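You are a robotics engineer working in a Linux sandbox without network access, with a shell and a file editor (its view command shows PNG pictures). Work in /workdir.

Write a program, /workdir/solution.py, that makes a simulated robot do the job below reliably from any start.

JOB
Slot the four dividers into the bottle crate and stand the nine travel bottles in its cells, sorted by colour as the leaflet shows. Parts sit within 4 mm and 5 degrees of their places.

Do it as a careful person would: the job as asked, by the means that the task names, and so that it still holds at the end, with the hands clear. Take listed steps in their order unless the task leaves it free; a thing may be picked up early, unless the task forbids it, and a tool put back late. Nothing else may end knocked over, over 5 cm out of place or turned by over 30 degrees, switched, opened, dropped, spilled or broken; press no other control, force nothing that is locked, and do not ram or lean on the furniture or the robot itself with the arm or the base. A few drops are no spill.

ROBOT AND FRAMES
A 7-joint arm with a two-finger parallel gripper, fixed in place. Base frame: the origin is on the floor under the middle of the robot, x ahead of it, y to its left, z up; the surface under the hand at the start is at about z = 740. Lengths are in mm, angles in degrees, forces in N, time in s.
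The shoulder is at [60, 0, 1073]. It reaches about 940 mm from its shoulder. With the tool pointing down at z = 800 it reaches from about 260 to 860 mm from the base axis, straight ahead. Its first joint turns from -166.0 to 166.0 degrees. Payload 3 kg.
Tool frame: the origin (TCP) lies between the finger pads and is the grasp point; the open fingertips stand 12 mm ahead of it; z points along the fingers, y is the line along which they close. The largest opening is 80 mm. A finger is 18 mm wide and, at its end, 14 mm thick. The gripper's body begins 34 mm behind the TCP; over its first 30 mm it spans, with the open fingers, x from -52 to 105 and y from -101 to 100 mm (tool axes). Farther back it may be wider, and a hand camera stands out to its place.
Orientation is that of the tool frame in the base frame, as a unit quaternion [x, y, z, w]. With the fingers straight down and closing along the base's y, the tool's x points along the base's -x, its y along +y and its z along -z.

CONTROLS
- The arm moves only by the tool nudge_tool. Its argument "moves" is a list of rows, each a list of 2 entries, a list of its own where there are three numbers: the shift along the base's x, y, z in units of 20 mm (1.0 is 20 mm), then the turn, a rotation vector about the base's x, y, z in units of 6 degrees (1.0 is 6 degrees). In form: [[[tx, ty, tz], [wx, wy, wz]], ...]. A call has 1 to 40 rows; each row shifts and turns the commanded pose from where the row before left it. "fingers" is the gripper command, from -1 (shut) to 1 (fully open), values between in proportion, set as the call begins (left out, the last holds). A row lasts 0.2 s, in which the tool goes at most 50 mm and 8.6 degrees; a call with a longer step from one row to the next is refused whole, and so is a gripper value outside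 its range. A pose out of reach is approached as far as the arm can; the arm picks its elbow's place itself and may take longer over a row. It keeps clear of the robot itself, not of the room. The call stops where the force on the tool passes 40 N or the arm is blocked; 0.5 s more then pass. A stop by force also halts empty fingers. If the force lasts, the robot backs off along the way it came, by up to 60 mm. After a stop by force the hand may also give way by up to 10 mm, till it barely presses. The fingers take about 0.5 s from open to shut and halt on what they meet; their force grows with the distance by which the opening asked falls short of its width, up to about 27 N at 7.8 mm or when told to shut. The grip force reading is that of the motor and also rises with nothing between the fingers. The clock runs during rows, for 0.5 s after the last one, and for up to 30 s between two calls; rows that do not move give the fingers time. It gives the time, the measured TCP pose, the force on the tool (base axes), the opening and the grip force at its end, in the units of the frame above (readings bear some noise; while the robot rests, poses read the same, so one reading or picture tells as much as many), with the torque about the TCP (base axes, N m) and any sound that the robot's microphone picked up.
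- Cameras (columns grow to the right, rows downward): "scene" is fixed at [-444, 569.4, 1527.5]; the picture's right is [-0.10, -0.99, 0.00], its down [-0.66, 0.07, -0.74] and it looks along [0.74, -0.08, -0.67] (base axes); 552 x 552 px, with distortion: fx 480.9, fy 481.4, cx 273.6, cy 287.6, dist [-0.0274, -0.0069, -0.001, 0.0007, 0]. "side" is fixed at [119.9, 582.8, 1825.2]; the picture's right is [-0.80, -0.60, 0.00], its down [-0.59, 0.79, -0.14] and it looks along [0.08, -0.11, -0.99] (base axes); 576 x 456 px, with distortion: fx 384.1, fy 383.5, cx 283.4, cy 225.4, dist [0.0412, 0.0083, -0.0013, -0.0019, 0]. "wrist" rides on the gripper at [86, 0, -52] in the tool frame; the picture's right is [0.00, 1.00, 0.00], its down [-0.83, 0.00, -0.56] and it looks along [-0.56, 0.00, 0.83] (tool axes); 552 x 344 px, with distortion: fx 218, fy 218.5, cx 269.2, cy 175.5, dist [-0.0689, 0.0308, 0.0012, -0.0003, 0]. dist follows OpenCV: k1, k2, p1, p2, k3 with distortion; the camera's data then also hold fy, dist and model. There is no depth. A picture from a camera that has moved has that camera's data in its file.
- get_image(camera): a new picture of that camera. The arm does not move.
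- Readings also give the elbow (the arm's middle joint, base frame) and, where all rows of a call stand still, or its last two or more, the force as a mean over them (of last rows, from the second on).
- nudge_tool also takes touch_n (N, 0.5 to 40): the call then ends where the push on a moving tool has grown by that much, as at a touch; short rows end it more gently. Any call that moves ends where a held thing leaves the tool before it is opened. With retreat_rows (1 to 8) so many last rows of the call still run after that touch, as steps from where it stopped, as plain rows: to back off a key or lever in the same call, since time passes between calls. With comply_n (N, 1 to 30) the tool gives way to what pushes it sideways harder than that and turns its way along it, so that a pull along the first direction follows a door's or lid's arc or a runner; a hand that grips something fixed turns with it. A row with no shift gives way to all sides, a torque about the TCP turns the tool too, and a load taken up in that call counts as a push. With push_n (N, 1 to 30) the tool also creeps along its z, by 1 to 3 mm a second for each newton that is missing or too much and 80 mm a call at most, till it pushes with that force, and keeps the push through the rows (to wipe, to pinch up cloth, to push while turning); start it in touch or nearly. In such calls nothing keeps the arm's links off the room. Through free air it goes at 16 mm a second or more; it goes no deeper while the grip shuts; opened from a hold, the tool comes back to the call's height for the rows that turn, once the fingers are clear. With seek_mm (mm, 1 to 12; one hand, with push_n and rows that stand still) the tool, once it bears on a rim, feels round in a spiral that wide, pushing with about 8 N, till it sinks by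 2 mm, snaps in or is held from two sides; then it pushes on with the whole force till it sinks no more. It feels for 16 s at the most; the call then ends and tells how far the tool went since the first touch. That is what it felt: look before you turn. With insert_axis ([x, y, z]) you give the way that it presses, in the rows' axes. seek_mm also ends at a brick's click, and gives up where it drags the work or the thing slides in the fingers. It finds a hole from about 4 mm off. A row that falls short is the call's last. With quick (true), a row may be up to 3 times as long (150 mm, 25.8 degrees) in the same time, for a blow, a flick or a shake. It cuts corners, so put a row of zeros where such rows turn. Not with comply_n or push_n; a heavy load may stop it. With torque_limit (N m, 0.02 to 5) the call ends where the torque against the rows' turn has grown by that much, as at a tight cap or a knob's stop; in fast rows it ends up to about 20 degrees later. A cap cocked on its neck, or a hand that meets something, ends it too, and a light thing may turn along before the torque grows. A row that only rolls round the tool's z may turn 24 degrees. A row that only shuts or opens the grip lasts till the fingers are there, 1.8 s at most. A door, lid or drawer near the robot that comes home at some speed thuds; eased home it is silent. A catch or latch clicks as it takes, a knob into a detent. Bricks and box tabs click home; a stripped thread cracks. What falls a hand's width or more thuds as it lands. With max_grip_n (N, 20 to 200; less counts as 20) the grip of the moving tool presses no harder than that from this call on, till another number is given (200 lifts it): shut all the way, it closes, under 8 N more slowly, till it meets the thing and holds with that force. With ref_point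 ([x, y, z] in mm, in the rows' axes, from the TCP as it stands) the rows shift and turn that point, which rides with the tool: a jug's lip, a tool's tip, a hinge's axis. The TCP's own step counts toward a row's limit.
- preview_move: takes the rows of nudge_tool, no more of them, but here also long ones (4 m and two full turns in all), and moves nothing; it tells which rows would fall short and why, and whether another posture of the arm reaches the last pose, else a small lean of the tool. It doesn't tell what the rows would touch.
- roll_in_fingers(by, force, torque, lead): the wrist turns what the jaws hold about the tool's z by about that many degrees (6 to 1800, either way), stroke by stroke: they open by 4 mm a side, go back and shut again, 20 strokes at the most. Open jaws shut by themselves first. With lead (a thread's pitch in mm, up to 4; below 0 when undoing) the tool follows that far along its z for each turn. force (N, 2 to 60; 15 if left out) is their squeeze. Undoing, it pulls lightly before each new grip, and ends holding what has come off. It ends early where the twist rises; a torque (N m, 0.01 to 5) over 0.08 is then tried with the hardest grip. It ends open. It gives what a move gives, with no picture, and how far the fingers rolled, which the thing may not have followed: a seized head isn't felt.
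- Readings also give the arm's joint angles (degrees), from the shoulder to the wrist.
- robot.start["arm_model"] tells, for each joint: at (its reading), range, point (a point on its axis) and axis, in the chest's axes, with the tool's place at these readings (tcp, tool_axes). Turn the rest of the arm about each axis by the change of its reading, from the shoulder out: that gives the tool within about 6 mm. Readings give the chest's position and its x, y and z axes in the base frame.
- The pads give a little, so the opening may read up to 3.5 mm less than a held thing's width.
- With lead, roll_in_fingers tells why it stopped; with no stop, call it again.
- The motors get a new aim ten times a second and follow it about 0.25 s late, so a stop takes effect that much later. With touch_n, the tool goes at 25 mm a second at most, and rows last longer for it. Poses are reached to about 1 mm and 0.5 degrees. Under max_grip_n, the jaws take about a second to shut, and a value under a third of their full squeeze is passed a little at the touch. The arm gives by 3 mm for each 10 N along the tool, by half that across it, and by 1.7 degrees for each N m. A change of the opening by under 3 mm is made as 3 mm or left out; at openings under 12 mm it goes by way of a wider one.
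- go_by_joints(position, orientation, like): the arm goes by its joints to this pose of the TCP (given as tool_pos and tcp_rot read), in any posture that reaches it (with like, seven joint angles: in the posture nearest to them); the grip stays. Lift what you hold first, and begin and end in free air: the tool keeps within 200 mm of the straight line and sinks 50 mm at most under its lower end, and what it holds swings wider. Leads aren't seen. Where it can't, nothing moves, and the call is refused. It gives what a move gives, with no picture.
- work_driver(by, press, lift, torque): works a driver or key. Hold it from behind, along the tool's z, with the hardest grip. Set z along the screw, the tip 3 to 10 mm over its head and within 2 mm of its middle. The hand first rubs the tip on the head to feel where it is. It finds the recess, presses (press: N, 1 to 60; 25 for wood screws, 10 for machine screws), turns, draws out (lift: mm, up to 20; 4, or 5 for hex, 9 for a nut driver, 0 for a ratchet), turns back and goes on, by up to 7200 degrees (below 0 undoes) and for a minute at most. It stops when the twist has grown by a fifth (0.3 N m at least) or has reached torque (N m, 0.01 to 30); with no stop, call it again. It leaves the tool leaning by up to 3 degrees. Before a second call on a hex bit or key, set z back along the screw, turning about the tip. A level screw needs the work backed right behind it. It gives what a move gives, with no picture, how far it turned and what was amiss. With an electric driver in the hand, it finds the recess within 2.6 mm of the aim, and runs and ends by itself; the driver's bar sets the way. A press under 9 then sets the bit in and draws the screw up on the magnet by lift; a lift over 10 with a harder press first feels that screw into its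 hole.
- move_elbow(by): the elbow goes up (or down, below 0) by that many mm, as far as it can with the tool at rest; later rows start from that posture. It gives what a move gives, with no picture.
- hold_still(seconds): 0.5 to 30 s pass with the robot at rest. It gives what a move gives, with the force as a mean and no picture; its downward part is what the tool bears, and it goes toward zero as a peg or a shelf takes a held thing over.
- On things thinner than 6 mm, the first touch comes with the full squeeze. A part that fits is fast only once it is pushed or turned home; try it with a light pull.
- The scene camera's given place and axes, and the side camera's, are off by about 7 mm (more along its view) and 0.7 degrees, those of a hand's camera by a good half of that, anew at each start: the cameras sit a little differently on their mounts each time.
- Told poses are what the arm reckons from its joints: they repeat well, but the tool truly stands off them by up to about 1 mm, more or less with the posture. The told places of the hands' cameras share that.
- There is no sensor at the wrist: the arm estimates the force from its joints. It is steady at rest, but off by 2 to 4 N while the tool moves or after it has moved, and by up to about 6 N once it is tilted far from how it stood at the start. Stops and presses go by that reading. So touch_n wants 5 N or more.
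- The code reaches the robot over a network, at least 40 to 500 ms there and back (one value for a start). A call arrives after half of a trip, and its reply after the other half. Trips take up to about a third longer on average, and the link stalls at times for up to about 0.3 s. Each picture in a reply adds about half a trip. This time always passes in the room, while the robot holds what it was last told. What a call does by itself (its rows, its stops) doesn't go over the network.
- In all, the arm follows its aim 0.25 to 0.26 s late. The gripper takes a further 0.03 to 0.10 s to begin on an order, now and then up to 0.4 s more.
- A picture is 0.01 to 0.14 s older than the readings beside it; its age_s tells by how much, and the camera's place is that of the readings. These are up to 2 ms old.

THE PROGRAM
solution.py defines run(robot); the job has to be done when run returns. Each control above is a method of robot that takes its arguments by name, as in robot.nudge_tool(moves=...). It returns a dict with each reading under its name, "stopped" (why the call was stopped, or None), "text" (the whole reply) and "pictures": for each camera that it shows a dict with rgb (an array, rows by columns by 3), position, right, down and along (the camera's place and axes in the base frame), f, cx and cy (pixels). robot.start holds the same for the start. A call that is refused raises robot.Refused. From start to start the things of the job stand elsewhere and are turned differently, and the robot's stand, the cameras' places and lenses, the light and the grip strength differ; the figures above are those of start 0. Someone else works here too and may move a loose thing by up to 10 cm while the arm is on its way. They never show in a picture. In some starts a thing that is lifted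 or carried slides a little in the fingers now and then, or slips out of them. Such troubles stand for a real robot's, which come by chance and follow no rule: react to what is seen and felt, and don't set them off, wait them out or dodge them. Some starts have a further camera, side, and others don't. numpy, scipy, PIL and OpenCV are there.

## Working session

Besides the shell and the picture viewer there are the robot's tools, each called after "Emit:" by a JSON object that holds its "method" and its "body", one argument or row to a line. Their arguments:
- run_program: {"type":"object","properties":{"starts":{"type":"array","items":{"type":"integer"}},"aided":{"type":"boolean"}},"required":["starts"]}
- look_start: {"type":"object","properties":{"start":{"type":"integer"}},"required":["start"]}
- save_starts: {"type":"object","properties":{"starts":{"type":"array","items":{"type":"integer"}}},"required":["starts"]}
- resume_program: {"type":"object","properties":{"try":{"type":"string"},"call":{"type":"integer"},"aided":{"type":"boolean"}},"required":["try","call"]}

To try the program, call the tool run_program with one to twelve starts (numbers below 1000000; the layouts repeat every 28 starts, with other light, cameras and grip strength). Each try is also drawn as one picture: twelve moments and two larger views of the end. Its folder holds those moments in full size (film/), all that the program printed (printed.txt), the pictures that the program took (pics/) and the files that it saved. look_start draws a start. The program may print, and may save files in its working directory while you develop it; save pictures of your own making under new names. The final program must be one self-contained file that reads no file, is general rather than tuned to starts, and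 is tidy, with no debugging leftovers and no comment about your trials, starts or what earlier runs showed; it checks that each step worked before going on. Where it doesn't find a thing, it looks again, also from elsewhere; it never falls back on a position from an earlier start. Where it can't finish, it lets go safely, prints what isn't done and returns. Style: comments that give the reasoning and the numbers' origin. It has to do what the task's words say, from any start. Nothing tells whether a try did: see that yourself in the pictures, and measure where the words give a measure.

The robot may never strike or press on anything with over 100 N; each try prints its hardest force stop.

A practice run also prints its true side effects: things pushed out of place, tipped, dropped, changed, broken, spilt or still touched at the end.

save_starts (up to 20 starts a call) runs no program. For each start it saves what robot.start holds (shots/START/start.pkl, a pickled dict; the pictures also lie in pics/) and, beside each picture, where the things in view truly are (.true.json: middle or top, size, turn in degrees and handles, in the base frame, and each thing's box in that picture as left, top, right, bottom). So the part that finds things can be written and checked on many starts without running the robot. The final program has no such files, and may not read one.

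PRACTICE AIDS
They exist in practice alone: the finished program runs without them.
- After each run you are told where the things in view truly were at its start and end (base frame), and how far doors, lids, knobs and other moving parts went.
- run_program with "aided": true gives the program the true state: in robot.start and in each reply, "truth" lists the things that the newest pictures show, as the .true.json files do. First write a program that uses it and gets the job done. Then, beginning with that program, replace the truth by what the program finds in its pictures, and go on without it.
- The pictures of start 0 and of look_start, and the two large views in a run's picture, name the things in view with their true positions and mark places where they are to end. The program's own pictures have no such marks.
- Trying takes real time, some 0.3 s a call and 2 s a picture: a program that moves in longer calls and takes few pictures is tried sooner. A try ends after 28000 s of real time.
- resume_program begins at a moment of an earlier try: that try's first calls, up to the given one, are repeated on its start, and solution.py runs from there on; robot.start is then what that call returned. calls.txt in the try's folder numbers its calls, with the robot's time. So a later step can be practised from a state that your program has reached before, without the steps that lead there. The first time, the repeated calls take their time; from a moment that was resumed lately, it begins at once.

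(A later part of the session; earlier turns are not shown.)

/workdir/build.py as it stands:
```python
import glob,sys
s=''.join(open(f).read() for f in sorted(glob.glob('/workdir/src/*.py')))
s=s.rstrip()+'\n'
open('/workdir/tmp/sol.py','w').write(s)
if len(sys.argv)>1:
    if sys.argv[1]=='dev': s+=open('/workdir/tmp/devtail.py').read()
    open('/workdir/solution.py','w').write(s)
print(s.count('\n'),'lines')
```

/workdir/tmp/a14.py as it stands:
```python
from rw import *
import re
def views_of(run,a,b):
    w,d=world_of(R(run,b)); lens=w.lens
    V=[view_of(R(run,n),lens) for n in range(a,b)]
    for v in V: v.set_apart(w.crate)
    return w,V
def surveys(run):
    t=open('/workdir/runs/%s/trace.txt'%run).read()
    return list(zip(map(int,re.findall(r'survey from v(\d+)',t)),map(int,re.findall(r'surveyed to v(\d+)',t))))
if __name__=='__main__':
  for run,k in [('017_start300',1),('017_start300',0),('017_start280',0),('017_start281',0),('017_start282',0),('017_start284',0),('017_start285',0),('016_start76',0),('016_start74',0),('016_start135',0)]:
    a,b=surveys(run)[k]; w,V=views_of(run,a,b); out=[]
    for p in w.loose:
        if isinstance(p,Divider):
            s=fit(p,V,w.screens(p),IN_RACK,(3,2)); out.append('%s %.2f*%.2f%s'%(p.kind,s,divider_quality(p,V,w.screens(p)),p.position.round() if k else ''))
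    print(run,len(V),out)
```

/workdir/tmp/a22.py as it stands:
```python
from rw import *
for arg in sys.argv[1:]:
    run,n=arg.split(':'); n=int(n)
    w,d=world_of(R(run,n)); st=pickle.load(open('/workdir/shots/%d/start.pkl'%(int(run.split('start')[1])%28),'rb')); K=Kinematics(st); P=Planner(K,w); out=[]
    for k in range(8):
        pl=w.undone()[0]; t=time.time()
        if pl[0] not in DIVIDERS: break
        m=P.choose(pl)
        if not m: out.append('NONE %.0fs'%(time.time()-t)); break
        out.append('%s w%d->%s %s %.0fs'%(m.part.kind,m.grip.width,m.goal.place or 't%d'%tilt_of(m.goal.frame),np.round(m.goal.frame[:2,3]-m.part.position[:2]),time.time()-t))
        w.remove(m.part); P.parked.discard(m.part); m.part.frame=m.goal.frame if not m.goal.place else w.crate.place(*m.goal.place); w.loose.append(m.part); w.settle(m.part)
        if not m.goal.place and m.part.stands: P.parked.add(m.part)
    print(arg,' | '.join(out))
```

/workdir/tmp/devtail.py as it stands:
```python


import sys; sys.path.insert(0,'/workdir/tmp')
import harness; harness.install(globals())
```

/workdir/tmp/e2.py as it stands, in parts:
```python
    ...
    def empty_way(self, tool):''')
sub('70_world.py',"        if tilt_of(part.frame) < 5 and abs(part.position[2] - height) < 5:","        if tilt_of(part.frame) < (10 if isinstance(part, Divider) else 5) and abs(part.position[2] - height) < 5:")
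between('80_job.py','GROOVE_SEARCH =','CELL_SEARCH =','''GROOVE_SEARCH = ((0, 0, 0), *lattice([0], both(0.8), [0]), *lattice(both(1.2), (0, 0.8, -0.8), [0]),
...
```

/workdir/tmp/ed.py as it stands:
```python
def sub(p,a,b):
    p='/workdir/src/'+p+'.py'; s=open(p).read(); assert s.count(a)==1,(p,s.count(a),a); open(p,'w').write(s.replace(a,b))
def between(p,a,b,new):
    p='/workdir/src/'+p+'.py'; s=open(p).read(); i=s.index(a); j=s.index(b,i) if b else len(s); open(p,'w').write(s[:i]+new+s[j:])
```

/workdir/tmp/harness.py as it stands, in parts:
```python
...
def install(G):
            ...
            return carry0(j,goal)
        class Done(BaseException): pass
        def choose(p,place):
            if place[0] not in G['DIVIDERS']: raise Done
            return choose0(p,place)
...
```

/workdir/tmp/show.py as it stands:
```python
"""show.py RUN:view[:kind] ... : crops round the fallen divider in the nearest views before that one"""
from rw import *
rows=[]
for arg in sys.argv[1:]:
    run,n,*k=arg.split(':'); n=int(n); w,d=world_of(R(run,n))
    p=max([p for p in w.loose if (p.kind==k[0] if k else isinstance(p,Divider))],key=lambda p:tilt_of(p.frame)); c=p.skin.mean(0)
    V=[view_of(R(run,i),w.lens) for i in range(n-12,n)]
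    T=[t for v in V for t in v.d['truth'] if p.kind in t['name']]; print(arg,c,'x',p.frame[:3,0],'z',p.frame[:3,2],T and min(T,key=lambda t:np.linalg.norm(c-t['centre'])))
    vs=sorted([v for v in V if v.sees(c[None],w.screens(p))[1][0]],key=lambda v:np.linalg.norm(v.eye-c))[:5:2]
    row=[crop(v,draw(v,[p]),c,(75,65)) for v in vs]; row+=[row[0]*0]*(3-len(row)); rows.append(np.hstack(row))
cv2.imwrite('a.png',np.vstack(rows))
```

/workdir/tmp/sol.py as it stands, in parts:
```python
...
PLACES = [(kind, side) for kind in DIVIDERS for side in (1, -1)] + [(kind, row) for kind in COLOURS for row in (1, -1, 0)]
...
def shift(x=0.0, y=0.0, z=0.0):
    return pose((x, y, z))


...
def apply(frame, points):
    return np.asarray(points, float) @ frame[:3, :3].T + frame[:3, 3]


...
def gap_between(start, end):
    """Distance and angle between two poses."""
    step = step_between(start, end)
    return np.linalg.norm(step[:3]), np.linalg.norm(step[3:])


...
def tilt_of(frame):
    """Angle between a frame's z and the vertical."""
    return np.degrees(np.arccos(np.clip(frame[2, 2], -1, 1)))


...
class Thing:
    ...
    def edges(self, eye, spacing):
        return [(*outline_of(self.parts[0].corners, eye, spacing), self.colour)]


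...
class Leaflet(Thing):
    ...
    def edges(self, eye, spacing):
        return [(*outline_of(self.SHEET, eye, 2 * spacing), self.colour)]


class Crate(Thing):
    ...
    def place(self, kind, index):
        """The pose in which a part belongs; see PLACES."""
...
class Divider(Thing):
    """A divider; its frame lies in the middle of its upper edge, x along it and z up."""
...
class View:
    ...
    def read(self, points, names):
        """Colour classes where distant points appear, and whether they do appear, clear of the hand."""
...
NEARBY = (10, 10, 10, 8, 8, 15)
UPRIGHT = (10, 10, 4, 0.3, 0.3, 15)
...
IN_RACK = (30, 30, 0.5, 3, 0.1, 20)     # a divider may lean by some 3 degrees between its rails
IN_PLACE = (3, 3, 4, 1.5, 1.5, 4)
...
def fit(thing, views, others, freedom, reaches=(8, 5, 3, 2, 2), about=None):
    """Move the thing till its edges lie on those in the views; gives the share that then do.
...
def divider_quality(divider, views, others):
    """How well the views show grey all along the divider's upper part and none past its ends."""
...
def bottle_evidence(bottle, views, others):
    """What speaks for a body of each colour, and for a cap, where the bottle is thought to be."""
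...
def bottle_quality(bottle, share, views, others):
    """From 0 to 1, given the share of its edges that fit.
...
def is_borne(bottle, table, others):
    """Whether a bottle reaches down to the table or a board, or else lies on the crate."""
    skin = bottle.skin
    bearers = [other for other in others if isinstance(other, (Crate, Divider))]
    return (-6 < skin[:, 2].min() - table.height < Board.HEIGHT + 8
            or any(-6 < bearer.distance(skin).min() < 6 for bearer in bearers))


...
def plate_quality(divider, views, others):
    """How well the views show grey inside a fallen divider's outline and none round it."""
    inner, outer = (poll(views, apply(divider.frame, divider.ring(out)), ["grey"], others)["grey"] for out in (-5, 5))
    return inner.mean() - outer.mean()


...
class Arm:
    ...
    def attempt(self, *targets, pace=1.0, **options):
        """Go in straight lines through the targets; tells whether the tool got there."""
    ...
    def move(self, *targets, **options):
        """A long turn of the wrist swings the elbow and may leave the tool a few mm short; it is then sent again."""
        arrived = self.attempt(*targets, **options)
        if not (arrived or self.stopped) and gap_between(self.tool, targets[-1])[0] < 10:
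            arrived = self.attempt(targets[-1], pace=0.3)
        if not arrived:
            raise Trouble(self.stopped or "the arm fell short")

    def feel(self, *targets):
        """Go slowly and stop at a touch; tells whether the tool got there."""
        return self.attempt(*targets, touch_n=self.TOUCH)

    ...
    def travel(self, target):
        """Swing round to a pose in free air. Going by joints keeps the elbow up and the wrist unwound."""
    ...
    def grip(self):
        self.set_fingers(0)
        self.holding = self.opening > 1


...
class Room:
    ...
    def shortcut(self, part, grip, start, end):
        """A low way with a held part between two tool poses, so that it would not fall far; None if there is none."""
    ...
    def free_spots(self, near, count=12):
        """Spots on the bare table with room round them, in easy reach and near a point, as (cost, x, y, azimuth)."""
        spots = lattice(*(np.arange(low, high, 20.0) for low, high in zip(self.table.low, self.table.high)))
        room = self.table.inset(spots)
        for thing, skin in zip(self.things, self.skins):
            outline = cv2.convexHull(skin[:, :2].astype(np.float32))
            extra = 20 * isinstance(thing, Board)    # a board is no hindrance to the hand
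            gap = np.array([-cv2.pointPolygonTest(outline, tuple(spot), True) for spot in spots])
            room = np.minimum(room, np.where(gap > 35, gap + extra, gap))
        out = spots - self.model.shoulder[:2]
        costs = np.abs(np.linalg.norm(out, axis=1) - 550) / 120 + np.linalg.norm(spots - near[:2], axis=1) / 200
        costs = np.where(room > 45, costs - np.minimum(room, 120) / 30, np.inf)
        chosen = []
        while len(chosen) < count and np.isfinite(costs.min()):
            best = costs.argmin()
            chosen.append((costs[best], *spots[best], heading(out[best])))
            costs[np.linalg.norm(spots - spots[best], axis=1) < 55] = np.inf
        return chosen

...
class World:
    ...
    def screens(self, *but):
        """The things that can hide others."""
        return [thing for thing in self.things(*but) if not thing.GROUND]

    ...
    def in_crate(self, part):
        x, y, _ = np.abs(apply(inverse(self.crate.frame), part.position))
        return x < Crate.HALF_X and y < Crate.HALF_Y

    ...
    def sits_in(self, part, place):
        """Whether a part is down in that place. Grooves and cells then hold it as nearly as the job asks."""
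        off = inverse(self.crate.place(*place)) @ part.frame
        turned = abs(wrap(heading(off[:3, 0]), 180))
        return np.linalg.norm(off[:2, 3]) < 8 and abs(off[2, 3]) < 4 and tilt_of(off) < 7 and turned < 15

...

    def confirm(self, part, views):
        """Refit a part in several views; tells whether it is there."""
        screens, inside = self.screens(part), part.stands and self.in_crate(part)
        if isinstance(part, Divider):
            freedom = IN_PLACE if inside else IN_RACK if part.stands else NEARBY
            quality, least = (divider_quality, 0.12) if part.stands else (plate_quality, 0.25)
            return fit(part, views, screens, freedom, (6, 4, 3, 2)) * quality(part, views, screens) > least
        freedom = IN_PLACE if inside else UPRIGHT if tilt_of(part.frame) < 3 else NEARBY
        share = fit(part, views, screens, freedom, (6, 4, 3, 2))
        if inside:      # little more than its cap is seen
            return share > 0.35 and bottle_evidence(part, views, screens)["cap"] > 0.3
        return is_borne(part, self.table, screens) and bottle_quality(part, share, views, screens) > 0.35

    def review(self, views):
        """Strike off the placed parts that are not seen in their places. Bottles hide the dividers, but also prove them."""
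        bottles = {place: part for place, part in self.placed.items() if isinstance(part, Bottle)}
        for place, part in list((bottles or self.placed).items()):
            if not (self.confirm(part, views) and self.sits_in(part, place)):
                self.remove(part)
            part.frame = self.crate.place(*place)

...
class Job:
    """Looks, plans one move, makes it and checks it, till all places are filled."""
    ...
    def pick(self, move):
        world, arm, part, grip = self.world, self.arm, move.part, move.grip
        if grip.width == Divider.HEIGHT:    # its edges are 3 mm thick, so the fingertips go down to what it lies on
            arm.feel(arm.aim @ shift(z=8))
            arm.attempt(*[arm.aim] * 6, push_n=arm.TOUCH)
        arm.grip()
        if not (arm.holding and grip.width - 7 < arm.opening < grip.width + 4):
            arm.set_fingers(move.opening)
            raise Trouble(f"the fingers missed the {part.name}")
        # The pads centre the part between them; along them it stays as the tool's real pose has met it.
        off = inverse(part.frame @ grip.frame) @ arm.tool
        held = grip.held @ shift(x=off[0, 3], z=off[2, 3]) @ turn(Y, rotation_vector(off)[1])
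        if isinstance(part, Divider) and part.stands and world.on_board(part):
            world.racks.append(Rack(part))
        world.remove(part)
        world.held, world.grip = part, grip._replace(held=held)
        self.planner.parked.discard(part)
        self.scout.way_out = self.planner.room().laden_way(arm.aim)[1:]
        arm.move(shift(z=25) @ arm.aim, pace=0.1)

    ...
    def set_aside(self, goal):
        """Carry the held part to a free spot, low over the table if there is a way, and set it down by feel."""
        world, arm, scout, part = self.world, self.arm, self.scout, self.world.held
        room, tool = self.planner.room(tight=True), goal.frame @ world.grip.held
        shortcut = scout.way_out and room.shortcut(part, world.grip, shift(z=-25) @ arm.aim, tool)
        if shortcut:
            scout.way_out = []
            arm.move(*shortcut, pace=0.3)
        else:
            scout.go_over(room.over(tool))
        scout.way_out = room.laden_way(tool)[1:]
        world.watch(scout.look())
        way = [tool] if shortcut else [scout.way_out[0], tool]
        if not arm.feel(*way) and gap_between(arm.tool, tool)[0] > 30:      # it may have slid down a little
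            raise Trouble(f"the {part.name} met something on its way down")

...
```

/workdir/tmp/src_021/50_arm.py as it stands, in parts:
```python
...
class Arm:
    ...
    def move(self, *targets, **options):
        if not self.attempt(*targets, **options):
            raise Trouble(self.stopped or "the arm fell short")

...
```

Emit:
{"method": "run_program", "body": {
  "starts": [290,293,307,309,311,313],
  "aided": true
}}

```text
start 290: the program ran to its end; ended at 533 s after 297 calls; force stops 0; side effects: none; picture: runs/024_start290/film.png
truly, at the start (base frame, mm): long divider middle [130.0, 708.0, 783.0], turned -44.0 degrees; short divider middle [43.0, 617.0, 783.0], turned -44.0 degrees; long divider middle [116.0, 636.0, 783.0], turned -44.0 degrees; short divider middle [29.0, 544.0, 783.0], turned -44.0 degrees; pink travel bottle middle [489.0, 203.0, 814.0], turned 134.0 degrees; pink travel bottle middle [331.0, 187.0, 814.0], turned 91.0 degrees; pink travel bottle middle [564.0, 226.0, 814.0], turned -122.0 degrees; teal travel bottle middle [486.0, 288.0, 814.0], turned 60.0 degrees; teal travel bottle middle [583.0, 117.0, 814.0], turned 62.0 degrees; teal travel bottle middle [426.0, 115.0, 814.0], turned -47.0 degrees; orange travel bottle middle [492.0, 78.0, 814.0], turned 110.0 degrees; orange travel bottle middle [584.0, 311.0, 806.0], turned -64.0 degrees; orange travel bottle middle [413.0, 204.0, 814.0], turned -29.0 degrees; bottle crate middle [286.0, 385.0, 767.0], turned -45.0 degrees; leaflet middle [584.0, 550.0, 873.0], turned -54.0 degrees
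truly, at the end (base frame, mm): long divider middle [301.0, 400.0, 784.0], turned 135.0 degrees; short divider middle [308.0, 364.0, 784.0], turned -135.0 degrees; long divider middle [272.0, 371.0, 784.0], turned 135.0 degrees; short divider middle [265.0, 407.0, 784.0], turned -135.0 degrees; pink travel bottle middle [489.0, 203.0, 814.0], turned 134.0 degrees; pink travel bottle middle [331.0, 187.0, 814.0], turned 91.0 degrees; pink travel bottle middle [564.0, 226.0, 814.0], turned -122.0 degrees; teal travel bottle middle [486.0, 288.0, 814.0], turned 60.0 degrees; teal travel bottle middle [583.0, 117.0, 814.0], turned 62.0 degrees; teal travel bottle middle [426.0, 115.0, 814.0], turned -47.0 degrees; orange travel bottle middle [492.0, 78.0, 814.0], turned 110.0 degrees; orange travel bottle middle [584.0, 311.0, 806.0], turned -64.0 degrees; orange travel bottle middle [413.0, 204.0, 814.0], turned -29.0 degrees; bottle crate middle [286.0, 385.0, 767.0], turned -45.0 degrees; parts board middle [74.0, 626.0, 751.0], turned -43.0 degrees; leaflet middle [584.0, 550.0, 873.0], turned -54.0 degrees

start 293: the program ran to its end; ended at 563 s after 304 calls; force stops 0; side effects: none; picture: runs/024_start293/film.png
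truly, at the start (base frame, mm): long divider middle [211.0, 797.0, 783.0], turned -40.0 degrees; short divider middle [131.0, 700.0, 783.0], turned -40.0 degrees; long divider middle [203.0, 724.0, 783.0], turned -40.0 degrees; short divider middle [122.0, 626.0, 783.0], turned -40.0 degrees; pink travel bottle middle [548.0, 257.0, 814.0], turned -168.0 degrees; pink travel bottle middle [434.0, 258.0, 814.0], turned -110.0 degrees; pink travel bottle middle [719.0, 274.0, 814.0], turned -124.0 degrees; teal travel bottle middle [596.0, 410.0, 814.0], turned -45.0 degrees; teal travel bottle middle [627.0, 203.0, 814.0], turned -29.0 degrees; teal travel bottle middle [493.0, 197.0, 814.0], turned -151.0 degrees; orange travel bottle middle [540.0, 143.0, 814.0], turned -94.0 degrees; orange travel bottle middle [659.0, 317.0, 814.0], turned 21.0 degrees; orange travel bottle middle [510.0, 319.0, 814.0], turned -48.0 degrees; parts board middle [579.0, 263.0, 744.0], turned -39.0 degrees; bottle crate middle [357.0, 456.0, 767.0], turned -45.0 degrees
truly, at the end (base frame, mm): long divider middle [344.0, 442.0, 784.0], turned 135.0 degrees; short divider middle [380.0, 432.0, 816.0], turned -135.0 degrees; long divider middle [372.0, 470.0, 784.0], turned 135.0 degrees; short divider middle [336.0, 478.0, 784.0], turned -135.0 degrees; pink travel bottle middle [548.0, 257.0, 814.0], turned -168.0 degrees; pink travel bottle middle [434.0, 258.0, 814.0], turned -110.0 degrees; pink travel bottle middle [719.0, 274.0, 814.0], turned -124.0 degrees; teal travel bottle middle [596.0, 410.0, 814.0], turned -45.0 degrees; teal travel bottle middle [627.0, 203.0, 814.0], turned -29.0 degrees; teal travel bottle middle [493.0, 197.0, 814.0], turned -151.0 degrees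; orange travel bottle middle [540.0, 143.0, 814.0], turned -94.0 degrees; orange travel bottle middle [659.0, 317.0, 814.0], turned 21.0 degrees; orange travel bottle middle [510.0, 319.0, 814.0], turned -48.0 degrees; bottle crate middle [357.0, 456.0, 767.0], turned -45.0 degrees; parts board middle [167.0, 710.0, 751.0], turned -40.0 degrees; leaflet middle [598.0, 692.0, 873.0], turned -55.0 degrees

start 307: the program ran to its end; ended at 2488 s after 1433 calls; force stops 0; side effects: none; picture: runs/024_start307/film.png
truly, at the start (base frame, mm): long divider middle [647.0, 615.0, 783.0], turned -83.0 degrees; short divider middle [522.0, 599.0, 783.0], turned -83.0 degrees; long divider middle [590.0, 567.0, 783.0], turned -83.0 degrees; short divider middle [465.0, 552.0, 783.0], turned -83.0 degrees; pink travel bottle middle [534.0, -61.0, 814.0], turned -82.0 degrees; pink travel bottle middle [439.0, 23.0, 814.0], turned -82.0 degrees; pink travel bottle middle [629.0, -166.0, 814.0], turned -171.0 degrees; teal travel bottle middle [580.0, 65.0, 814.0], turned -79.0 degrees; teal travel bottle middle [537.0, -149.0, 814.0], turned -97.0 degrees; teal travel bottle middle [417.0, -39.0, 814.0], turned 1.0 degrees; orange travel bottle middle [475.0, -167.0, 814.0], turned 135.0 degrees; orange travel bottle middle [617.0, -74.0, 814.0], turned 35.0 degrees; orange travel bottle middle [530.0, 27.0, 814.0], turned -97.0 degrees; parts board middle [534.0, -61.0, 744.0], turned -88.0 degrees; bottle crate middle [525.0, 220.0, 767.0], turned -90.0 degrees
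truly, at the end (base frame, mm): long divider middle [505.0, 220.0, 784.0], turned 90.0 degrees; short divider middle [526.0, 251.0, 784.0], turned 0.0 degrees; long divider middle [545.0, 220.0, 784.0], turned -90.0 degrees; short divider middle [525.0, 190.0, 784.0], turned 180.0 degrees; pink travel bottle middle [534.0, -61.0, 814.0], turned -82.0 degrees; pink travel bottle middle [439.0, 23.0, 814.0], turned -82.0 degrees; pink travel bottle middle [629.0, -166.0, 814.0], turned -171.0 degrees; teal travel bottle middle [580.0, 65.0, 814.0], turned -79.0 degrees; teal travel bottle middle [537.0, -149.0, 814.0], turned -97.0 degrees; teal travel bottle middle [417.0, -39.0, 814.0], turned 1.0 degrees; orange travel bottle middle [475.0, -167.0, 814.0], turned 135.0 degrees; orange travel bottle middle [617.0, -74.0, 814.0], turned 35.0 degrees; orange travel bottle middle [530.0, 27.0, 814.0], turned -97.0 degrees; bottle crate middle [525.0, 220.0, 767.0], turned -90.0 degrees; leaflet middle [835.0, 306.0, 873.0], turned -93.0 degrees; parts board middle [571.0, 586.0, 751.0], turned -83.0 degrees

start 309: the program ran to its end; ended at 878 s after 499 calls; force stops 0; side effects: none; picture: runs/024_start309/film.png
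truly, at the start (base frame, mm): long divider middle [232.0, 697.0, 783.0], turned -36.0 degrees; short divider middle [158.0, 594.0, 783.0], turned -36.0 degrees; long divider middle [228.0, 623.0, 783.0], turned -36.0 degrees; short divider middle [154.0, 520.0, 783.0], turned -36.0 degrees; pink travel bottle middle [592.0, 231.0, 814.0], turned 25.0 degrees; pink travel bottle middle [438.0, 221.0, 814.0], turned 47.0 degrees; pink travel bottle middle [829.0, 242.0, 755.0], turned -51.0 degrees; teal travel bottle middle [559.0, 368.0, 814.0], turned -85.0 degrees; teal travel bottle middle [659.0, 146.0, 814.0], turned 54.0 degrees; teal travel bottle middle [490.0, 108.0, 814.0], turned -13.0 degrees; orange travel bottle middle [549.0, 52.0, 814.0], turned -149.0 degrees; orange travel bottle middle [776.0, 307.0, 755.0], turned 136.0 degrees; orange travel bottle middle [497.0, 304.0, 814.0], turned 79.0 degrees; bottle crate middle [357.0, 385.0, 767.0], turned -45.0 degrees; parts board middle [193.0, 608.0, 751.0], turned -36.0 degrees
truly, at the end (base frame, mm): long divider middle [371.0, 400.0, 784.0], turned 135.0 degrees; short divider middle [379.0, 364.0, 784.0], turned -135.0 degrees; long divider middle [343.0, 372.0, 784.0], turned 135.0 degrees; short divider middle [335.0, 408.0, 784.0], turned 45.0 degrees; pink travel bottle middle [593.0, 231.0, 814.0], turned 25.0 degrees; pink travel bottle middle [439.0, 221.0, 814.0], turned 47.0 degrees; pink travel bottle middle [829.0, 242.0, 755.0], turned -51.0 degrees; teal travel bottle middle [560.0, 368.0, 814.0], turned -85.0 degrees; teal travel bottle middle [659.0, 145.0, 814.0], turned 54.0 degrees; teal travel bottle middle [490.0, 108.0, 814.0], turned -13.0 degrees; orange travel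 bottle middle [549.0, 51.0, 814.0], turned -149.0 degrees; orange travel bottle middle [776.0, 307.0, 755.0], turned 136.0 degrees; orange travel bottle middle [498.0, 303.0, 814.0], turned 78.0 degrees; bottle crate middle [357.0, 386.0, 767.0], turned -45.0 degrees; parts board middle [561.0, 200.0, 744.0], turned -44.0 degrees

start 311: the program ran to its end; ended at 1528 s after 652 calls; force stops 0; side effects: none; picture: runs/024_start311/film.png
truly, at the start (base frame, mm): long divider middle [193.0, 841.0, 783.0], turned -69.0 degrees; short divider middle [75.0, 796.0, 783.0], turned -69.0 degrees; long divider middle [150.0, 781.0, 783.0], turned -69.0 degrees; short divider middle [32.0, 736.0, 783.0], turned -69.0 degrees; pink travel bottle middle [506.0, 383.0, 814.0], turned -148.0 degrees; pink travel bottle middle [279.0, 411.0, 755.0], turned 69.0 degrees; pink travel bottle middle [616.0, 489.0, 806.0], turned -40.0 degrees; teal travel bottle middle [506.0, 468.0, 814.0], turned 89.0 degrees; teal travel bottle middle [609.0, 325.0, 814.0], turned -90.0 degrees; teal travel bottle middle [468.0, 314.0, 814.0], turned 114.0 degrees; orange travel bottle middle [510.0, 246.0, 814.0], turned 61.0 degrees; orange travel bottle middle [588.0, 412.0, 814.0], turned -56.0 degrees; orange travel bottle middle [376.0, 450.0, 797.0], turned -135.0 degrees; parts board middle [521.0, 349.0, 744.0], turned -47.0 degrees
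truly, at the end (base frame, mm): long divider middle [336.0, 577.0, 784.0], turned -45.0 degrees; short divider middle [497.0, 531.0, 747.0], turned -142.0 degrees; long divider middle [309.0, 548.0, 784.0], turned -45.0 degrees; short divider middle [344.0, 541.0, 784.0], turned 45.0 degrees; pink travel bottle middle [640.0, 499.0, 806.0], turned -93.0 degrees; pink travel bottle middle [280.0, 441.0, 806.0], turned 21.0 degrees; pink travel bottle middle [680.0, 420.0, 806.0], turned -145.0 degrees; teal travel bottle middle [200.0, 520.0, 806.0], turned 75.0 degrees; teal travel bottle middle [760.0, 439.0, 806.0], turned -103.0 degrees; teal travel bottle middle [520.0, 620.0, 806.0], turned 99.0 degrees; orange travel bottle middle [698.0, 239.0, 806.0], turned 21.0 degrees; orange travel bottle middle [739.0, 320.0, 806.0], turned -110.0 degrees; orange travel bottle middle [620.0, 161.0, 806.0], turned 151.0 degrees; parts board middle [521.0, 349.0, 744.0], turned -47.0 degrees

start 313: the program ran to its end; ended at 3543 s after 1395 calls; force stops 0; side effects: none; picture: runs/024_start313/film.png
truly, at the start (base frame, mm): long divider middle [142.0, 797.0, 783.0], turned -28.0 degrees; short divider middle [83.0, 685.0, 783.0], turned -28.0 degrees; long divider middle [149.0, 724.0, 783.0], turned -28.0 degrees; short divider middle [90.0, 612.0, 783.0], turned -28.0 degrees; pink travel bottle middle [527.0, 286.0, 814.0], turned -39.0 degrees; pink travel bottle middle [373.0, 267.0, 814.0], turned -106.0 degrees; pink travel bottle middle [659.0, 327.0, 814.0], turned -166.0 degrees; teal travel bottle middle [511.0, 448.0, 814.0], turned 92.0 degrees; teal travel bottle middle [590.0, 264.0, 814.0], turned -129.0 degrees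; teal travel bottle middle [460.0, 276.0, 814.0], turned 134.0 degrees; orange travel bottle middle [524.0, 159.0, 814.0], turned -47.0 degrees; orange travel bottle middle [679.0, 432.0, 755.0], turned -52.0 degrees; orange travel bottle middle [441.0, 376.0, 814.0], turned -94.0 degrees; parts board middle [527.0, 286.0, 744.0], turned -45.0 degrees; bottle crate middle [322.0, 491.0, 767.0], turned -45.0 degrees
truly, at the end (base frame, mm): long divider middle [330.0, 502.0, 815.0], turned 145.0 degrees; short divider middle [344.0, 471.0, 819.0], turned -132.0 degrees; long divider middle [307.0, 478.0, 784.0], turned -45.0 degrees; short divider middle [642.0, 334.0, 749.0], turned -116.0 degrees; pink travel bottle middle [601.0, 40.0, 806.0], turned -176.0 degrees; pink travel bottle middle [479.0, 581.0, 806.0], turned -128.0 degrees; pink travel bottle middle [500.0, 501.0, 806.0], turned -84.0 degrees; teal travel bottle middle [580.0, 519.0, 806.0], turned 88.0 degrees; teal travel bottle middle [721.0, 100.0, 806.0], turned -171.0 degrees; teal travel bottle middle [580.0, 141.0, 806.0], turned 17.0 degrees; orange travel bottle middle [678.0, 179.0, 806.0], turned -29.0 degrees; orange travel bottle middle [460.0, 380.0, 806.0], turned -137.0 degrees; orange travel bottle middle [651.0, 100.0, 806.0], turned 108.0 degrees; parts board middle [111.0, 695.0, 751.0], turned -28.0 degrees
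```

```bash
cd /workdir; python3 tmp/sm.py 024 | cut -c1-330
```

```text
024_start290 <v20> l1 
     c64[INJECT 0.50] <v37 long34> l1(t34) l-1 
     c136[INJECT 0.25] <v61 long80> l_E(t79) ! l-1(t89) s1 
     c234[INJECT 1.00] <v91> s-1 ! 
     c297[Not in place: pink bottle, pink bottle, pink bottle, teal bottle, teal] END 332s 
024_start293 <v20> l1 
     c63[INJECT 0.25] <v37 long90> l1 l_E(t89) ! l-1(t90) 
     c162[INJECT 1.00] <v68 long11> l-1(t10) s1 
     c235[INJECT 1.00] <v93> s-1 ! 
     c304[Not in place: pink bottle, pink bottle, pink bottle, teal bottle, teal] END 345s 
024_start307 <v20> l1 
     c65[INJECT 0.25] <v37> l1 l-1 
     c137[INJECT 0.50] <v61 long93> l_E(t92) 
     c183[the fingers missed the long divider.] <v78 long93> l_E(t92) 
     c228[the fingers missed the long divider.] <v95 long93> l_E(t92) 
     c273[the fingers missed the long divider.] <v112 long93> l_E(t92) 
     c318[the fingers missed the long divider.] <v129 long93> l_E(t93) 
     c363[the fingers missed the long divider.] <v146 long93> l_E(t92) 
     c408[the fingers missed the long divider.] <v163 long93> l_E(t92) 
     c453[the fingers missed the long divider.] <v180 long93> l_E(t92) 
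     c499[the fingers missed the long divider.] <v197 long92> l_E(t92) 
     c544[the fingers missed the long divider.] <v214 long94> l_E(t93) 
     c589[the fingers missed the long divider.] <v231 long94> l_E(t93) 
     c635[the fingers missed the long divider.] <v248 long95> l_E(t95) 
     c680[the fingers missed the long divider.] <v265 long95> l_E(t95) 
     c725[the fingers missed the long divider.] <v282 long96> l_E(t95) 
     c770[the fingers missed the long divider.] <v299 long96> l~(t95) ! <v316 long95> l_E(t95) 
     c858[the fingers missed the long divider.] <v333 long95> l_E(t95) 
     c903[the fingers missed the long divider.] <v350 long92> l_E(t91) 
     c948[the fingers missed the long divider.] <v367 long91> l_E(t90) 
     c993[the fingers missed the long divider.] <v384 long89> l_E(t88) ! l-1(t89) s1 
     c1084[INJECT 0.75] <v412 short90> s1 ! ! ! s_E(t89) 
     c1189[the fingers missed the short divider.] <v451 short89> s_E(t89) 
     c1234[the fingers missed the short divider.] <v468 short89> s_E(t89) ! ! s-1(t89) 
     c1303[INJECT 0.90] <v490 short90> s_E(t90) 
     c1349[the fingers missed the short divider.] <v507 short90> s_E(t90) ! s-1(t90) 
     c1433[Not in place: pink bottle, pink bottle, pink bottle, teal bottle, teal] END 1407s 
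024_start309 <v20 p91o91> l1 
     c64[INJECT 0.10] <v37 p91o90long91> l1 l_E(t91) 
     c138[the fingers missed the long divider.] <v62 p90o91long90> l_E(t90) l-1(t90) 
     c205[INJECT 0.10] <v84 p91o90long93> l_E(t92) ! l-1(t89) s1 
     c304[INJECT 0.90] <v115 p90o90short90> s1d16 s_E(t90) s-1(t89) 
     c402[INJECT 0.10] <v146 p91o90short89> s_E(t88) ! s-1(t89) ! 
     c499[Not in place: pink bottle, pink bottle, pink bottle, teal bottle, teal] END 541s 
024_start311 <v14 p91o45> o*(t44) p*(t91) l1 
     c93[INJECT 0.75] <v35 long91> l~(t91) ! <v46 long92> l1 l_E(t91) ! ! l-1(t89) 
     c211[INJECT 0.25] <v71 long19> l-1(t18)d34 o* t* t* l-1(t18)d39 s1 
     c331[INJECT 0.90] <v105 short91> s1 s_E(t91) ! 
     c396!! stopped in row 25: the held thing left the tool [ 
     c396[stopped in row 25: the held thing left the tool; the commanded pose is] 
     c397[SLIP.] <v125 short77> s_E(t77) s-1(t89) 
     c450[INJECT 0.75] <v141 short89> t* s_E(t88) 
     c496[the short divider GONE.] <v157 short99> p* p* o* NOMOVE <v181 short99> NOMOVE <v190 short99> NOMOVE <v199 short99> NOMOVE <v208 short99> 
     c652[Not in place: short divider, pink bottle, pink bottle, pink bottle, te] END 954s 
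024_start313 <v17 o91> l1 
     c58[INJECT 1.00] <v31 o91> l-1 s1 
     c124[INJECT 0.90] <v52 o91short58> s_E(t58) s1 s-1(t89) 
     c216[INJECT 0.50] <v80 o91o42short21> o*(t42) p* s-1(t21) 
     c294!! stopped in row 6: the held thing left the tool [] 
     c294[SLIP.] <v128 o91long90short21> t* p* t* o* t* ! p* o_(t90) o*(t89) 
     c524!! stopped in row 3: the arm was blocked (forearm on l~(t90) ! <v182 short21long90> l~(t89) ! <v196 short21long90> l~(t90) ! <v222 short21long91> l~(t90) ! ! <v236 short21long90> l~(t89) ! <v250 short21long90> l~(t90) ! <v264 short21long90> l~(t89) ! <v278 short21long90> l~(t90) ! <v292 short21long88> l~(t88) ! <v306 sh
     c1137[the long divider GONE.] <v412 short21long92> l~(t91) ! <v426 short21long88> o* l~(t87) ! <v445 short21long88> l~(t88) ! <v459 short21long88> NOMOVE <v471 short21long87> NOMOVE <v483 short21long88> NOMOVE <v495 short21long87> NOMOVE <v507 short21long88> 
     c1395[Not in place: long divider, short divider, pink bottle, pink bottle, p] END 2271s 
```

```bash
cd /workdir; grep -h -B6 "fingers missed" runs/024_start307/trace.txt runs/024_start309/trace.txt | grep "grip \|MOVE\|! " | cut -c1-170 | sed -n '1,6p;28,60p'; grep -B14 -A3 "was blocked" runs/024_start313/trace.txt | cut -c1-230 | head -40
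```

```text
 217  308 c182    grip 41.8 [ 0.9  0.8 -0.3]
 256  384 c227    grip 38.1 [1.5 0.1 1.1]
 303  462 c272    grip 41.3 [ 0.8 -0.1  0.5]
 342  536 c317    grip 42.0 [0.  1.1 1.3]
 388  615 c362    grip 41.0 [-0.1  0.3  1.2]
 429  690 c407    grip 38.9 [ 0.2  0.1 -0.9]
 769 1196 c491    fit v158 0.72 d [-0. -0.  0. -0.  0. -0.] orange@[678.  429.8 754.7] tilt90.9 err[-1.1 -0.4 -2.1] yaw0.2 ttilt90
 773 1209 c494    fit v159 0.71 d [ 1.1 -0.1  0.5  0.2 -0.1  0.1] orange@[677.7 430.9 754.5] tilt91.1 err[-0.  -0.5 -1.7] yaw0.1 ttilt90
 773 1209 c494    fit v159 0.71 d [-0.   0.2  0.1  0.1  0.2  0.1] orange@[677.8 431.  754.8] tilt91.2 err[-0.  -0.2 -1.5] yaw0.3 ttilt90
 775 1216 c497    grip 49.0 [ 0.1 -0.6  0. ]
 776 1218 c498    shortcut 24
 787 1243 c503    SHORT (np.float64(4.907114413669563), np.float64(0.5837270855432294)) [39.2, 78.4, -17.7, 38.4, 19.2, 64.6, -4.9] t: 1243.4 | tool_pos: [733.7, 425.3, 761.0] | tcp_rot: [-0.276, 0.961, 0.001, 0.003] | wrist_force
 791 1252 c509    fit v162 0.72 d [ 0.4  1.5 -2.6 -0.  -0.9 -0.2] orange@[762.4 441.  755.7] tilt90.0 err[0.9 0.7 2.4] yaw0.2 ttilt90
 807 1252 c509 MOVE ('long', 1) orange [762. 441. 756.] tilt 89 grip [ 0.  4. 38.] w 52 open 70 lean 44/45 -> None [720. 420. 807.] tilt 0 d1
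 812 1276 c512    fit v163 0.86 d [-0.3 -0.  -1.3  0.  -0.1 -0. ] orange@[763.3 441.9 755.7] tilt90.0 err[0.6 0.7 1.1] yaw0.1 ttilt90
 812 1276 c512    fit v163 0.86 d [ 0. -0.  0. -0. -0. -0.] orange@[763.3 441.9 755.7] tilt90.0 err[0.6 0.7 1.2] yaw0.1 ttilt90
 818 1290 c515    fit v164 0.72 d [ 0.  -0.4 -0.1 -0.3 -0.1 -0. ] orange@[763.4 441.9 755.3] tilt89.6 err[0.6 0.3 1.1] yaw-0.0 ttilt90
 818 1290 c515    fit v164 0.68 d [-0.1 -0.4 -0.2 -0.2 -0.1 -0. ] orange@[763.5 442.1 754.9] tilt89.4 err[ 0.5 -0.1  0.9] yaw-0.1 ttilt90
 820 1297 c518    grip 49.0 [-0.4 -0.8  0.3]
 821 1299 c519    shortcut 35
 834 1328 c524    ! nudge_tool stopped in row 3: the arm was blocked (forearm on something outside) [] [719.5, 422.1, 864.5] [0.0, -0.6, -0.8] [0.14, 0.08, -0.05] 48.8
 838 1336 c530    fit v167 0.65 d [ 1.9 -1.1 -0.2  1.4 -0.1 -0.6] orange@[721.4 421.6 805.5] tilt1.4 err[-1.   2.4 -0.6] yaw-1.1 ttilt0
 854 1336 c530 MOVE ('long', 1) long [297. 276. 745.] tilt 90 grip [ -2.  15. -35.] w 0 open 0 lean 0/0 -> None [320. 257. 745.] tilt 90 d0
 859 1359 c533    fit v168 0.68 d [-0.   0.   0.1 -0.   0.1 -0. ] long@[325.4 256.  744.9] tilt90.4 err[ 174.4  -14.5 -143.3] yaw-80.3 ttilt2
```

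```bash
cd /workdir; grep -B8 "fingers missed" runs/024_start307/trace.txt | cut -c1-170 | sed -n '1,9p'; grep -B3 "fingers missed" runs/024_start307/trace.txt runs/024_start309/trace.txt -h | grep "grip \|! " | cut -c1-150 | tail -7; cd tmp; python3 show.py 024_start307:61:long 024_start307:412:short 024_start309:37:long 024_start311:157:short | cut -c1-330;  python3 -c "
import cv2; im=cv2.imread('a.png'); cv2.imwrite('a.png',cv2.resize(im,None,fx=0.7,fy=0.7,interpolation=cv2.INTER_AREA))"
```

```text
 202  267 c170 surveyed to v61 {} [-37. -15.   7.  29.  51.] table 739.1 boards 2 True [('long', 93)]
 207  267 c170 MOVE ('long', -1) long [474. 375. 777.] tilt 92 grip [  0.  14. -35.] w 70 open 80 lean 17/0 -> None [ 628. -202.  883.] tilt 89 d1
 212  288 c174    fit v61 0.99 d [ 0.1 -0.2  0.1 -0.1 -0.2  0.1] long@[508.7 369.1 778.7] tilt92.5 err[ 0.4 -1.6 -0.8] yaw0.1 ttilt93
 212  288 c174    fit v61 0.99 d [-0.1 -0.1 -0.  -0.  -0.   0.1] long@[508.8 369.  778.5] tilt92.5 err[ 0.3 -1.7 -0.8] yaw0.0 ttilt93
 215  299 c177    fit v62 0.98 d [-0.8  0.3  0.4 -0.1 -0.   0.1] long@[508.5 369.9 778.6] tilt92.4 err[-0.4 -1.3 -0.4] yaw0.0 ttilt93
 215  299 c177    fit v62 0.98 d [-0.  -0.1  0.  -0.   0.   0. ] long@[508.5 369.9 778.5] tilt92.4 err[-0.4 -1.5 -0.4] yaw0.0 ttilt93
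 217  306 c181    SHORT (np.float64(16.13333412499441), np.float64(0.32909505216096907)) [45.6, 39.1, -3.6, 108.4, -14.9, 46.4, -26.5] t: 306.6 | tool_pos: [508.6, 367.0,
 217  308 c182    grip 41.8 [ 0.9  0.8 -0.3]
 218  309 c183 PRINT Looking again: the fingers missed the long divider.
 887 1536 c902    grip 38.8 [1.  1.1 0. ]
 936 1616 c947    grip 40.8 [ 2.4 -2.4  4.5]
 975 1694 c992    grip 41.7 [-1.9  3.1  2.8]
1162 2036 c1188    grip 38.2 [ 0.8  0.4 -1.1]
1205 2112 c1233    grip 37.9 [ 1.1  1.9 -1. ]
1325 2335 c1348    grip 40.6 [2.1 1.7 4.1]
 157  228 c137    grip 28.6 [-2.1 -9.6 23.5]
024_start307:61:long [507.6  369.13 777.61] x [-0.16 -0.94  0.3 ] z [-0.99  0.16 -0.04] {'name': 'long divider', 'centre': [508.0, 370.0, 780.0], 'size': [188.0, 3.0, 70.0], 'yaw': -100.0, 'tilt': 93, 'foot_top_z': [748.0, 811.0]}
024_start307:412:short [520.42 301.59 818.9 ] x [-0.98 -0.22  0.  ] z [-0.22  0.98  0.01] {'name': 'short divider', 'centre': [520.0, 302.0, 820.0], 'size': [125.0, 3.0, 70.0], 'yaw': -167.0, 'tilt': 90, 'foot_top_z': [819.0, 822.0]}
024_start309:37:long [270.51 623.16 763.51] x [-0.86  0.51 -0.  ] z [ 0.51  0.86 -0.02] {'name': 'long divider', 'centre': [267.0, 622.0, 763.0], 'size': [188.0, 3.0, 70.0], 'yaw': -30.0, 'tilt': 90, 'foot_top_z': [762.0, 765.0]}
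024_start311:157:short [497.48 530.87 746.51] x [-0.79 -0.61 -0.  ] z [-0.61  0.78 -0.15] {'name': 'short divider', 'centre': [497.0, 531.0, 747.0], 'size': [125.0, 3.0, 70.0], 'yaw': -142.0, 'tilt': 99, 'foot_top_z': [740.0, 753.0]}
```

View /workdir/tmp/a.png

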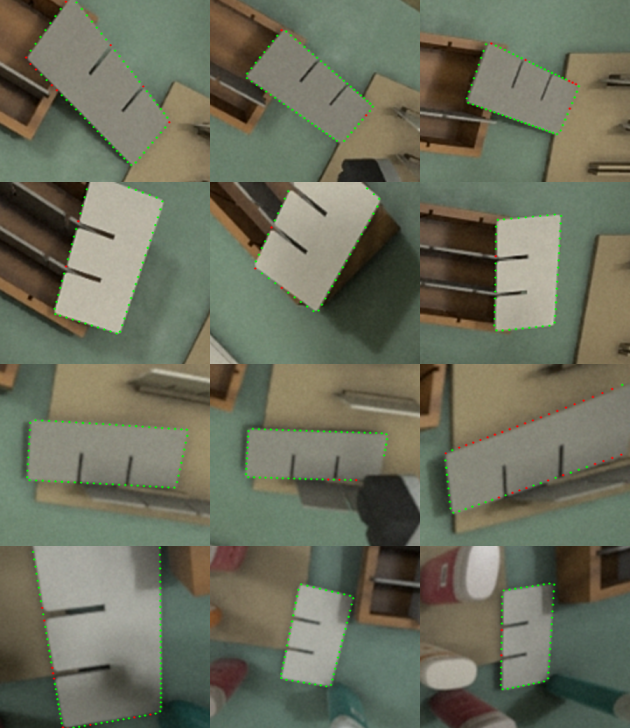

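```bash
cd /workdir; python3 - <<'E'
import sys; sys.path.insert(0,'tmp')
from ed import *
sub('80_job','''        if grip.width == Divider.HEIGHT:    # its edges are 3 mm thick, so the fingertips go down to what it lies on
            arm.feel(arm.aim @ shift(z=8))
            arm.attempt(*[arm.aim] * 6, push_n=arm.TOUCH)
''','''        # A divider's edges are 3 mm thick, so the fingertips go 8 mm past them or else press on what it lies on.
        if grip.width == Divider.HEIGHT and not arm.feel(arm.aim @ shift(z=8)):
            arm.attempt(*[arm.aim] * 4, push_n=arm.TOUCH)
''')
sub('80_job','''            scout.way_out = []
            arm.move(*shortcut, pace=0.3)
''','''            scout.way_out = []
            arm.move(shortcut[0], pace=0.3)
            for frame in shortcut[:0:-4][::-1]:
                arm.travel(frame)
''')
sub('50_arm','''        """A long turn of the wrist swings the elbow and may leave the tool a few mm short; it is then sent again."""
        arrived = self.attempt(*targets, **options)
        if not (arrived or self.stopped) and gap_between(self.tool, targets[-1])[0] < 10:
            arrived = self.attempt(targets[-1], pace=0.3)
        if not arrived:
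''','''        if not self.attempt(*targets, **options):
''')
sub('60_plan','''            extra = 20 * isinstance(thing, Board)    # a board is no hindrance to the hand
''','''            # A board is no hindrance to the hand, and a fallen divider will need room for all of it.
            extra = 20 if isinstance(thing, Board) else -70 if isinstance(thing, Divider) and not thing.stands else 0
''')
E
python3 build.py; cd tmp; cat > a24.py <<'E'
from a14 import *
import os
res={True:[],False:[]}
for run in sorted(os.listdir('/workdir/runs')):
    if run[:3] not in ('020','022','024'): continue
    for k,(a,b) in enumerate(surveys(run)):
        if k>5 or k==0: continue
        try: w,V=views_of(run,a,b)
        except FileNotFoundError: continue
        if any(isinstance(p,Bottle) for p in w.placed.values()): continue
        w.loose=[p for p in w.loose if isinstance(p,Bottle) or p.stands]
        T=[t for v in V for t in v.d['truth'] if 'divider' in t['name']]
        for pl in PLACES[:4]:
            keep=w.placed.pop(pl,None); dv=Divider(w.crate.place(*pl),pl[0]); c=apply(dv.frame,(0,0,-35))
            off=min(np.linalg.norm(c-t['centre']) for t in T if pl[0] in t['name']) if any(pl[0] in t['name'] for t in T) else 999; there=off<5
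            s=fit(dv,V,w.screens(),IN_PLACE,(6,4,3,2)); q=divider_quality(dv,V,w.screens())
            res[there].append((round(float(q*s),2),round(float(s),2),bool(w.sits_in(dv,pl)),run[4:],b,pl,int(off)))
            if keep: w.placed[pl]=keep
print(*sorted(res[True],key=lambda r:r[1])[:8],sep='\n'); print(); print(*sorted(res[False])[-10:],sep='\n'); print(len(res[True]),len(res[False]))
E
python3 a24.py
```

```text
2324 lines
(0.47, 0.62, True, 'start313', 52, ('long', -1), 1)
(0.46, 0.63, True, 'start313', 52, ('long', 1), 0)
(0.49, 0.64, True, 'start311', 105, ('long', 1), 1)
(0.48, 0.65, True, 'start311', 105, ('long', -1), 1)
(0.59, 0.66, True, 'start293', 93, ('long', 1), 1)
(0.6, 0.69, True, 'start309', 115, ('long', -1), 3)
(0.63, 0.7, True, 'start293', 93, ('long', -1), 1)
(0.57, 0.7, True, 'start309', 115, ('long', 1), 2)

(0.05, 0.36, True, 'start313', 128, ('short', -1), 69)
(0.05, 0.38, True, 'start313', 182, ('short', -1), 69)
(0.09, 0.2, True, 'start313', 52, ('short', 1), 35)
(0.12, 0.3, True, 'start313', 182, ('long', 1), 32)
(0.15, 0.2, False, 'start309', 115, ('short', -1), 37)
(0.15, 0.35, False, 'start313', 128, ('long', 1), 32)
(0.18, 0.34, True, 'start313', 182, ('short', 1), 35)
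(0.22, 0.38, True, 'start313', 128, ('short', 1), 35)
(0.26, 0.34, True, 'start293', 93, ('short', 1), 37)
(0.38, 0.5, False, 'start293', 68, ('long', -1), 27)
48 128
```

```bash
cd /workdir; python3 - <<'E'
import sys; sys.path.insert(0,'tmp')
from ed import *
between('70_world','    def confirm(self, part, views):','    def review','''    def confirm(self, part, views):
        """Refit a part in several views; tells whether it is there."""
        screens, inside = self.screens(part), part.stands and self.in_crate(part)
        freedom = NEARBY
        if part.stands:
            freedom = IN_PLACE if inside else IN_RACK if isinstance(part, Divider) else UPRIGHT if tilt_of(part.frame) < 3 else NEARBY
        share = fit(part, views, screens, freedom, (6, 4, 3, 2))
        if isinstance(part, Bottle):
            if inside:      # little more than its cap is seen
                return share > 0.35 and bottle_evidence(part, views, screens)["cap"] > 0.3
            return is_borne(part, self.table, screens) and bottle_quality(part, share, views, screens) > 0.35
        if not part.stands:
            return share * plate_quality(part, views, screens) > 0.25
        # One that is caught halfway down its grooves still has its ends right, which is up to half of its edges.
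        return share * divider_quality(part, views, screens) > 0.12 and (share > 0.55 or not inside)

''')
s=open('tmp/harness.py').read()
s=s.replace("        class Done(BaseException): pass\n","        class Done(BaseException): pass\n        Job.STEPS=24\n")
open('tmp/harness.py','w').write(s)
E
python3 build.py dev; cd tmp;  python3 a22.py 024_start311:157 024_start311:141; python3 show.py 024_start313:128:long 024_start313:128:short 024_start313:80:short | cut -c1-330;  python3 -c "
import cv2; im=cv2.imread('a.png'); cv2.imwrite('a.png',cv2.resize(im,None,fx=0.7,fy=0.7,interpolation=cv2.INTER_AREA))"
```

```text
2331 lines
024_start311:157 teal w30->t0 [-121.  120.] 16s | short w0->t98 [32. 38.] 10s | short w70->t89 [ 207. -388.] 6s | short w3->('short', -1) [-415.  376.] 0s
024_start311:141 teal w30->t0 [-307.   52.] 17s | short w70->t89 [ 234. -356.] 10s | short w3->('short', -1) [-415.  376.] 0s
024_start313:128:long [324.5  256.74 743.6 ] x [-0.57 -0.81 -0.15] z [-0.81  0.58 -0.01] {'name': 'long divider', 'centre': [307.0, 478.0, 784.0], 'size': [188.0, 3.0, 70.0], 'yaw': -45.0, 'tilt': 2, 'foot_top_z': [749.0, 819.0]}
024_start313:128:short [305.93 519.72 819.45] x [-0.81  0.57  0.14] z [0.3  0.2  0.93] {'name': 'short divider', 'centre': [344.0, 471.0, 819.0], 'size': [125.0, 3.0, 70.0], 'yaw': -132.0, 'tilt': 21, 'foot_top_z': [764.0, 874.0]}
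024_start313:80:short [440.72 309.22 781.73] x [ 0.99  0.11 -0.01] z [ 0.05 -0.36  0.93] {'name': 'short divider', 'centre': [441.0, 312.0, 781.0], 'size': [125.0, 3.0, 70.0], 'yaw': -173.0, 'tilt': 21, 'foot_top_z': [748.0, 814.0]}
```

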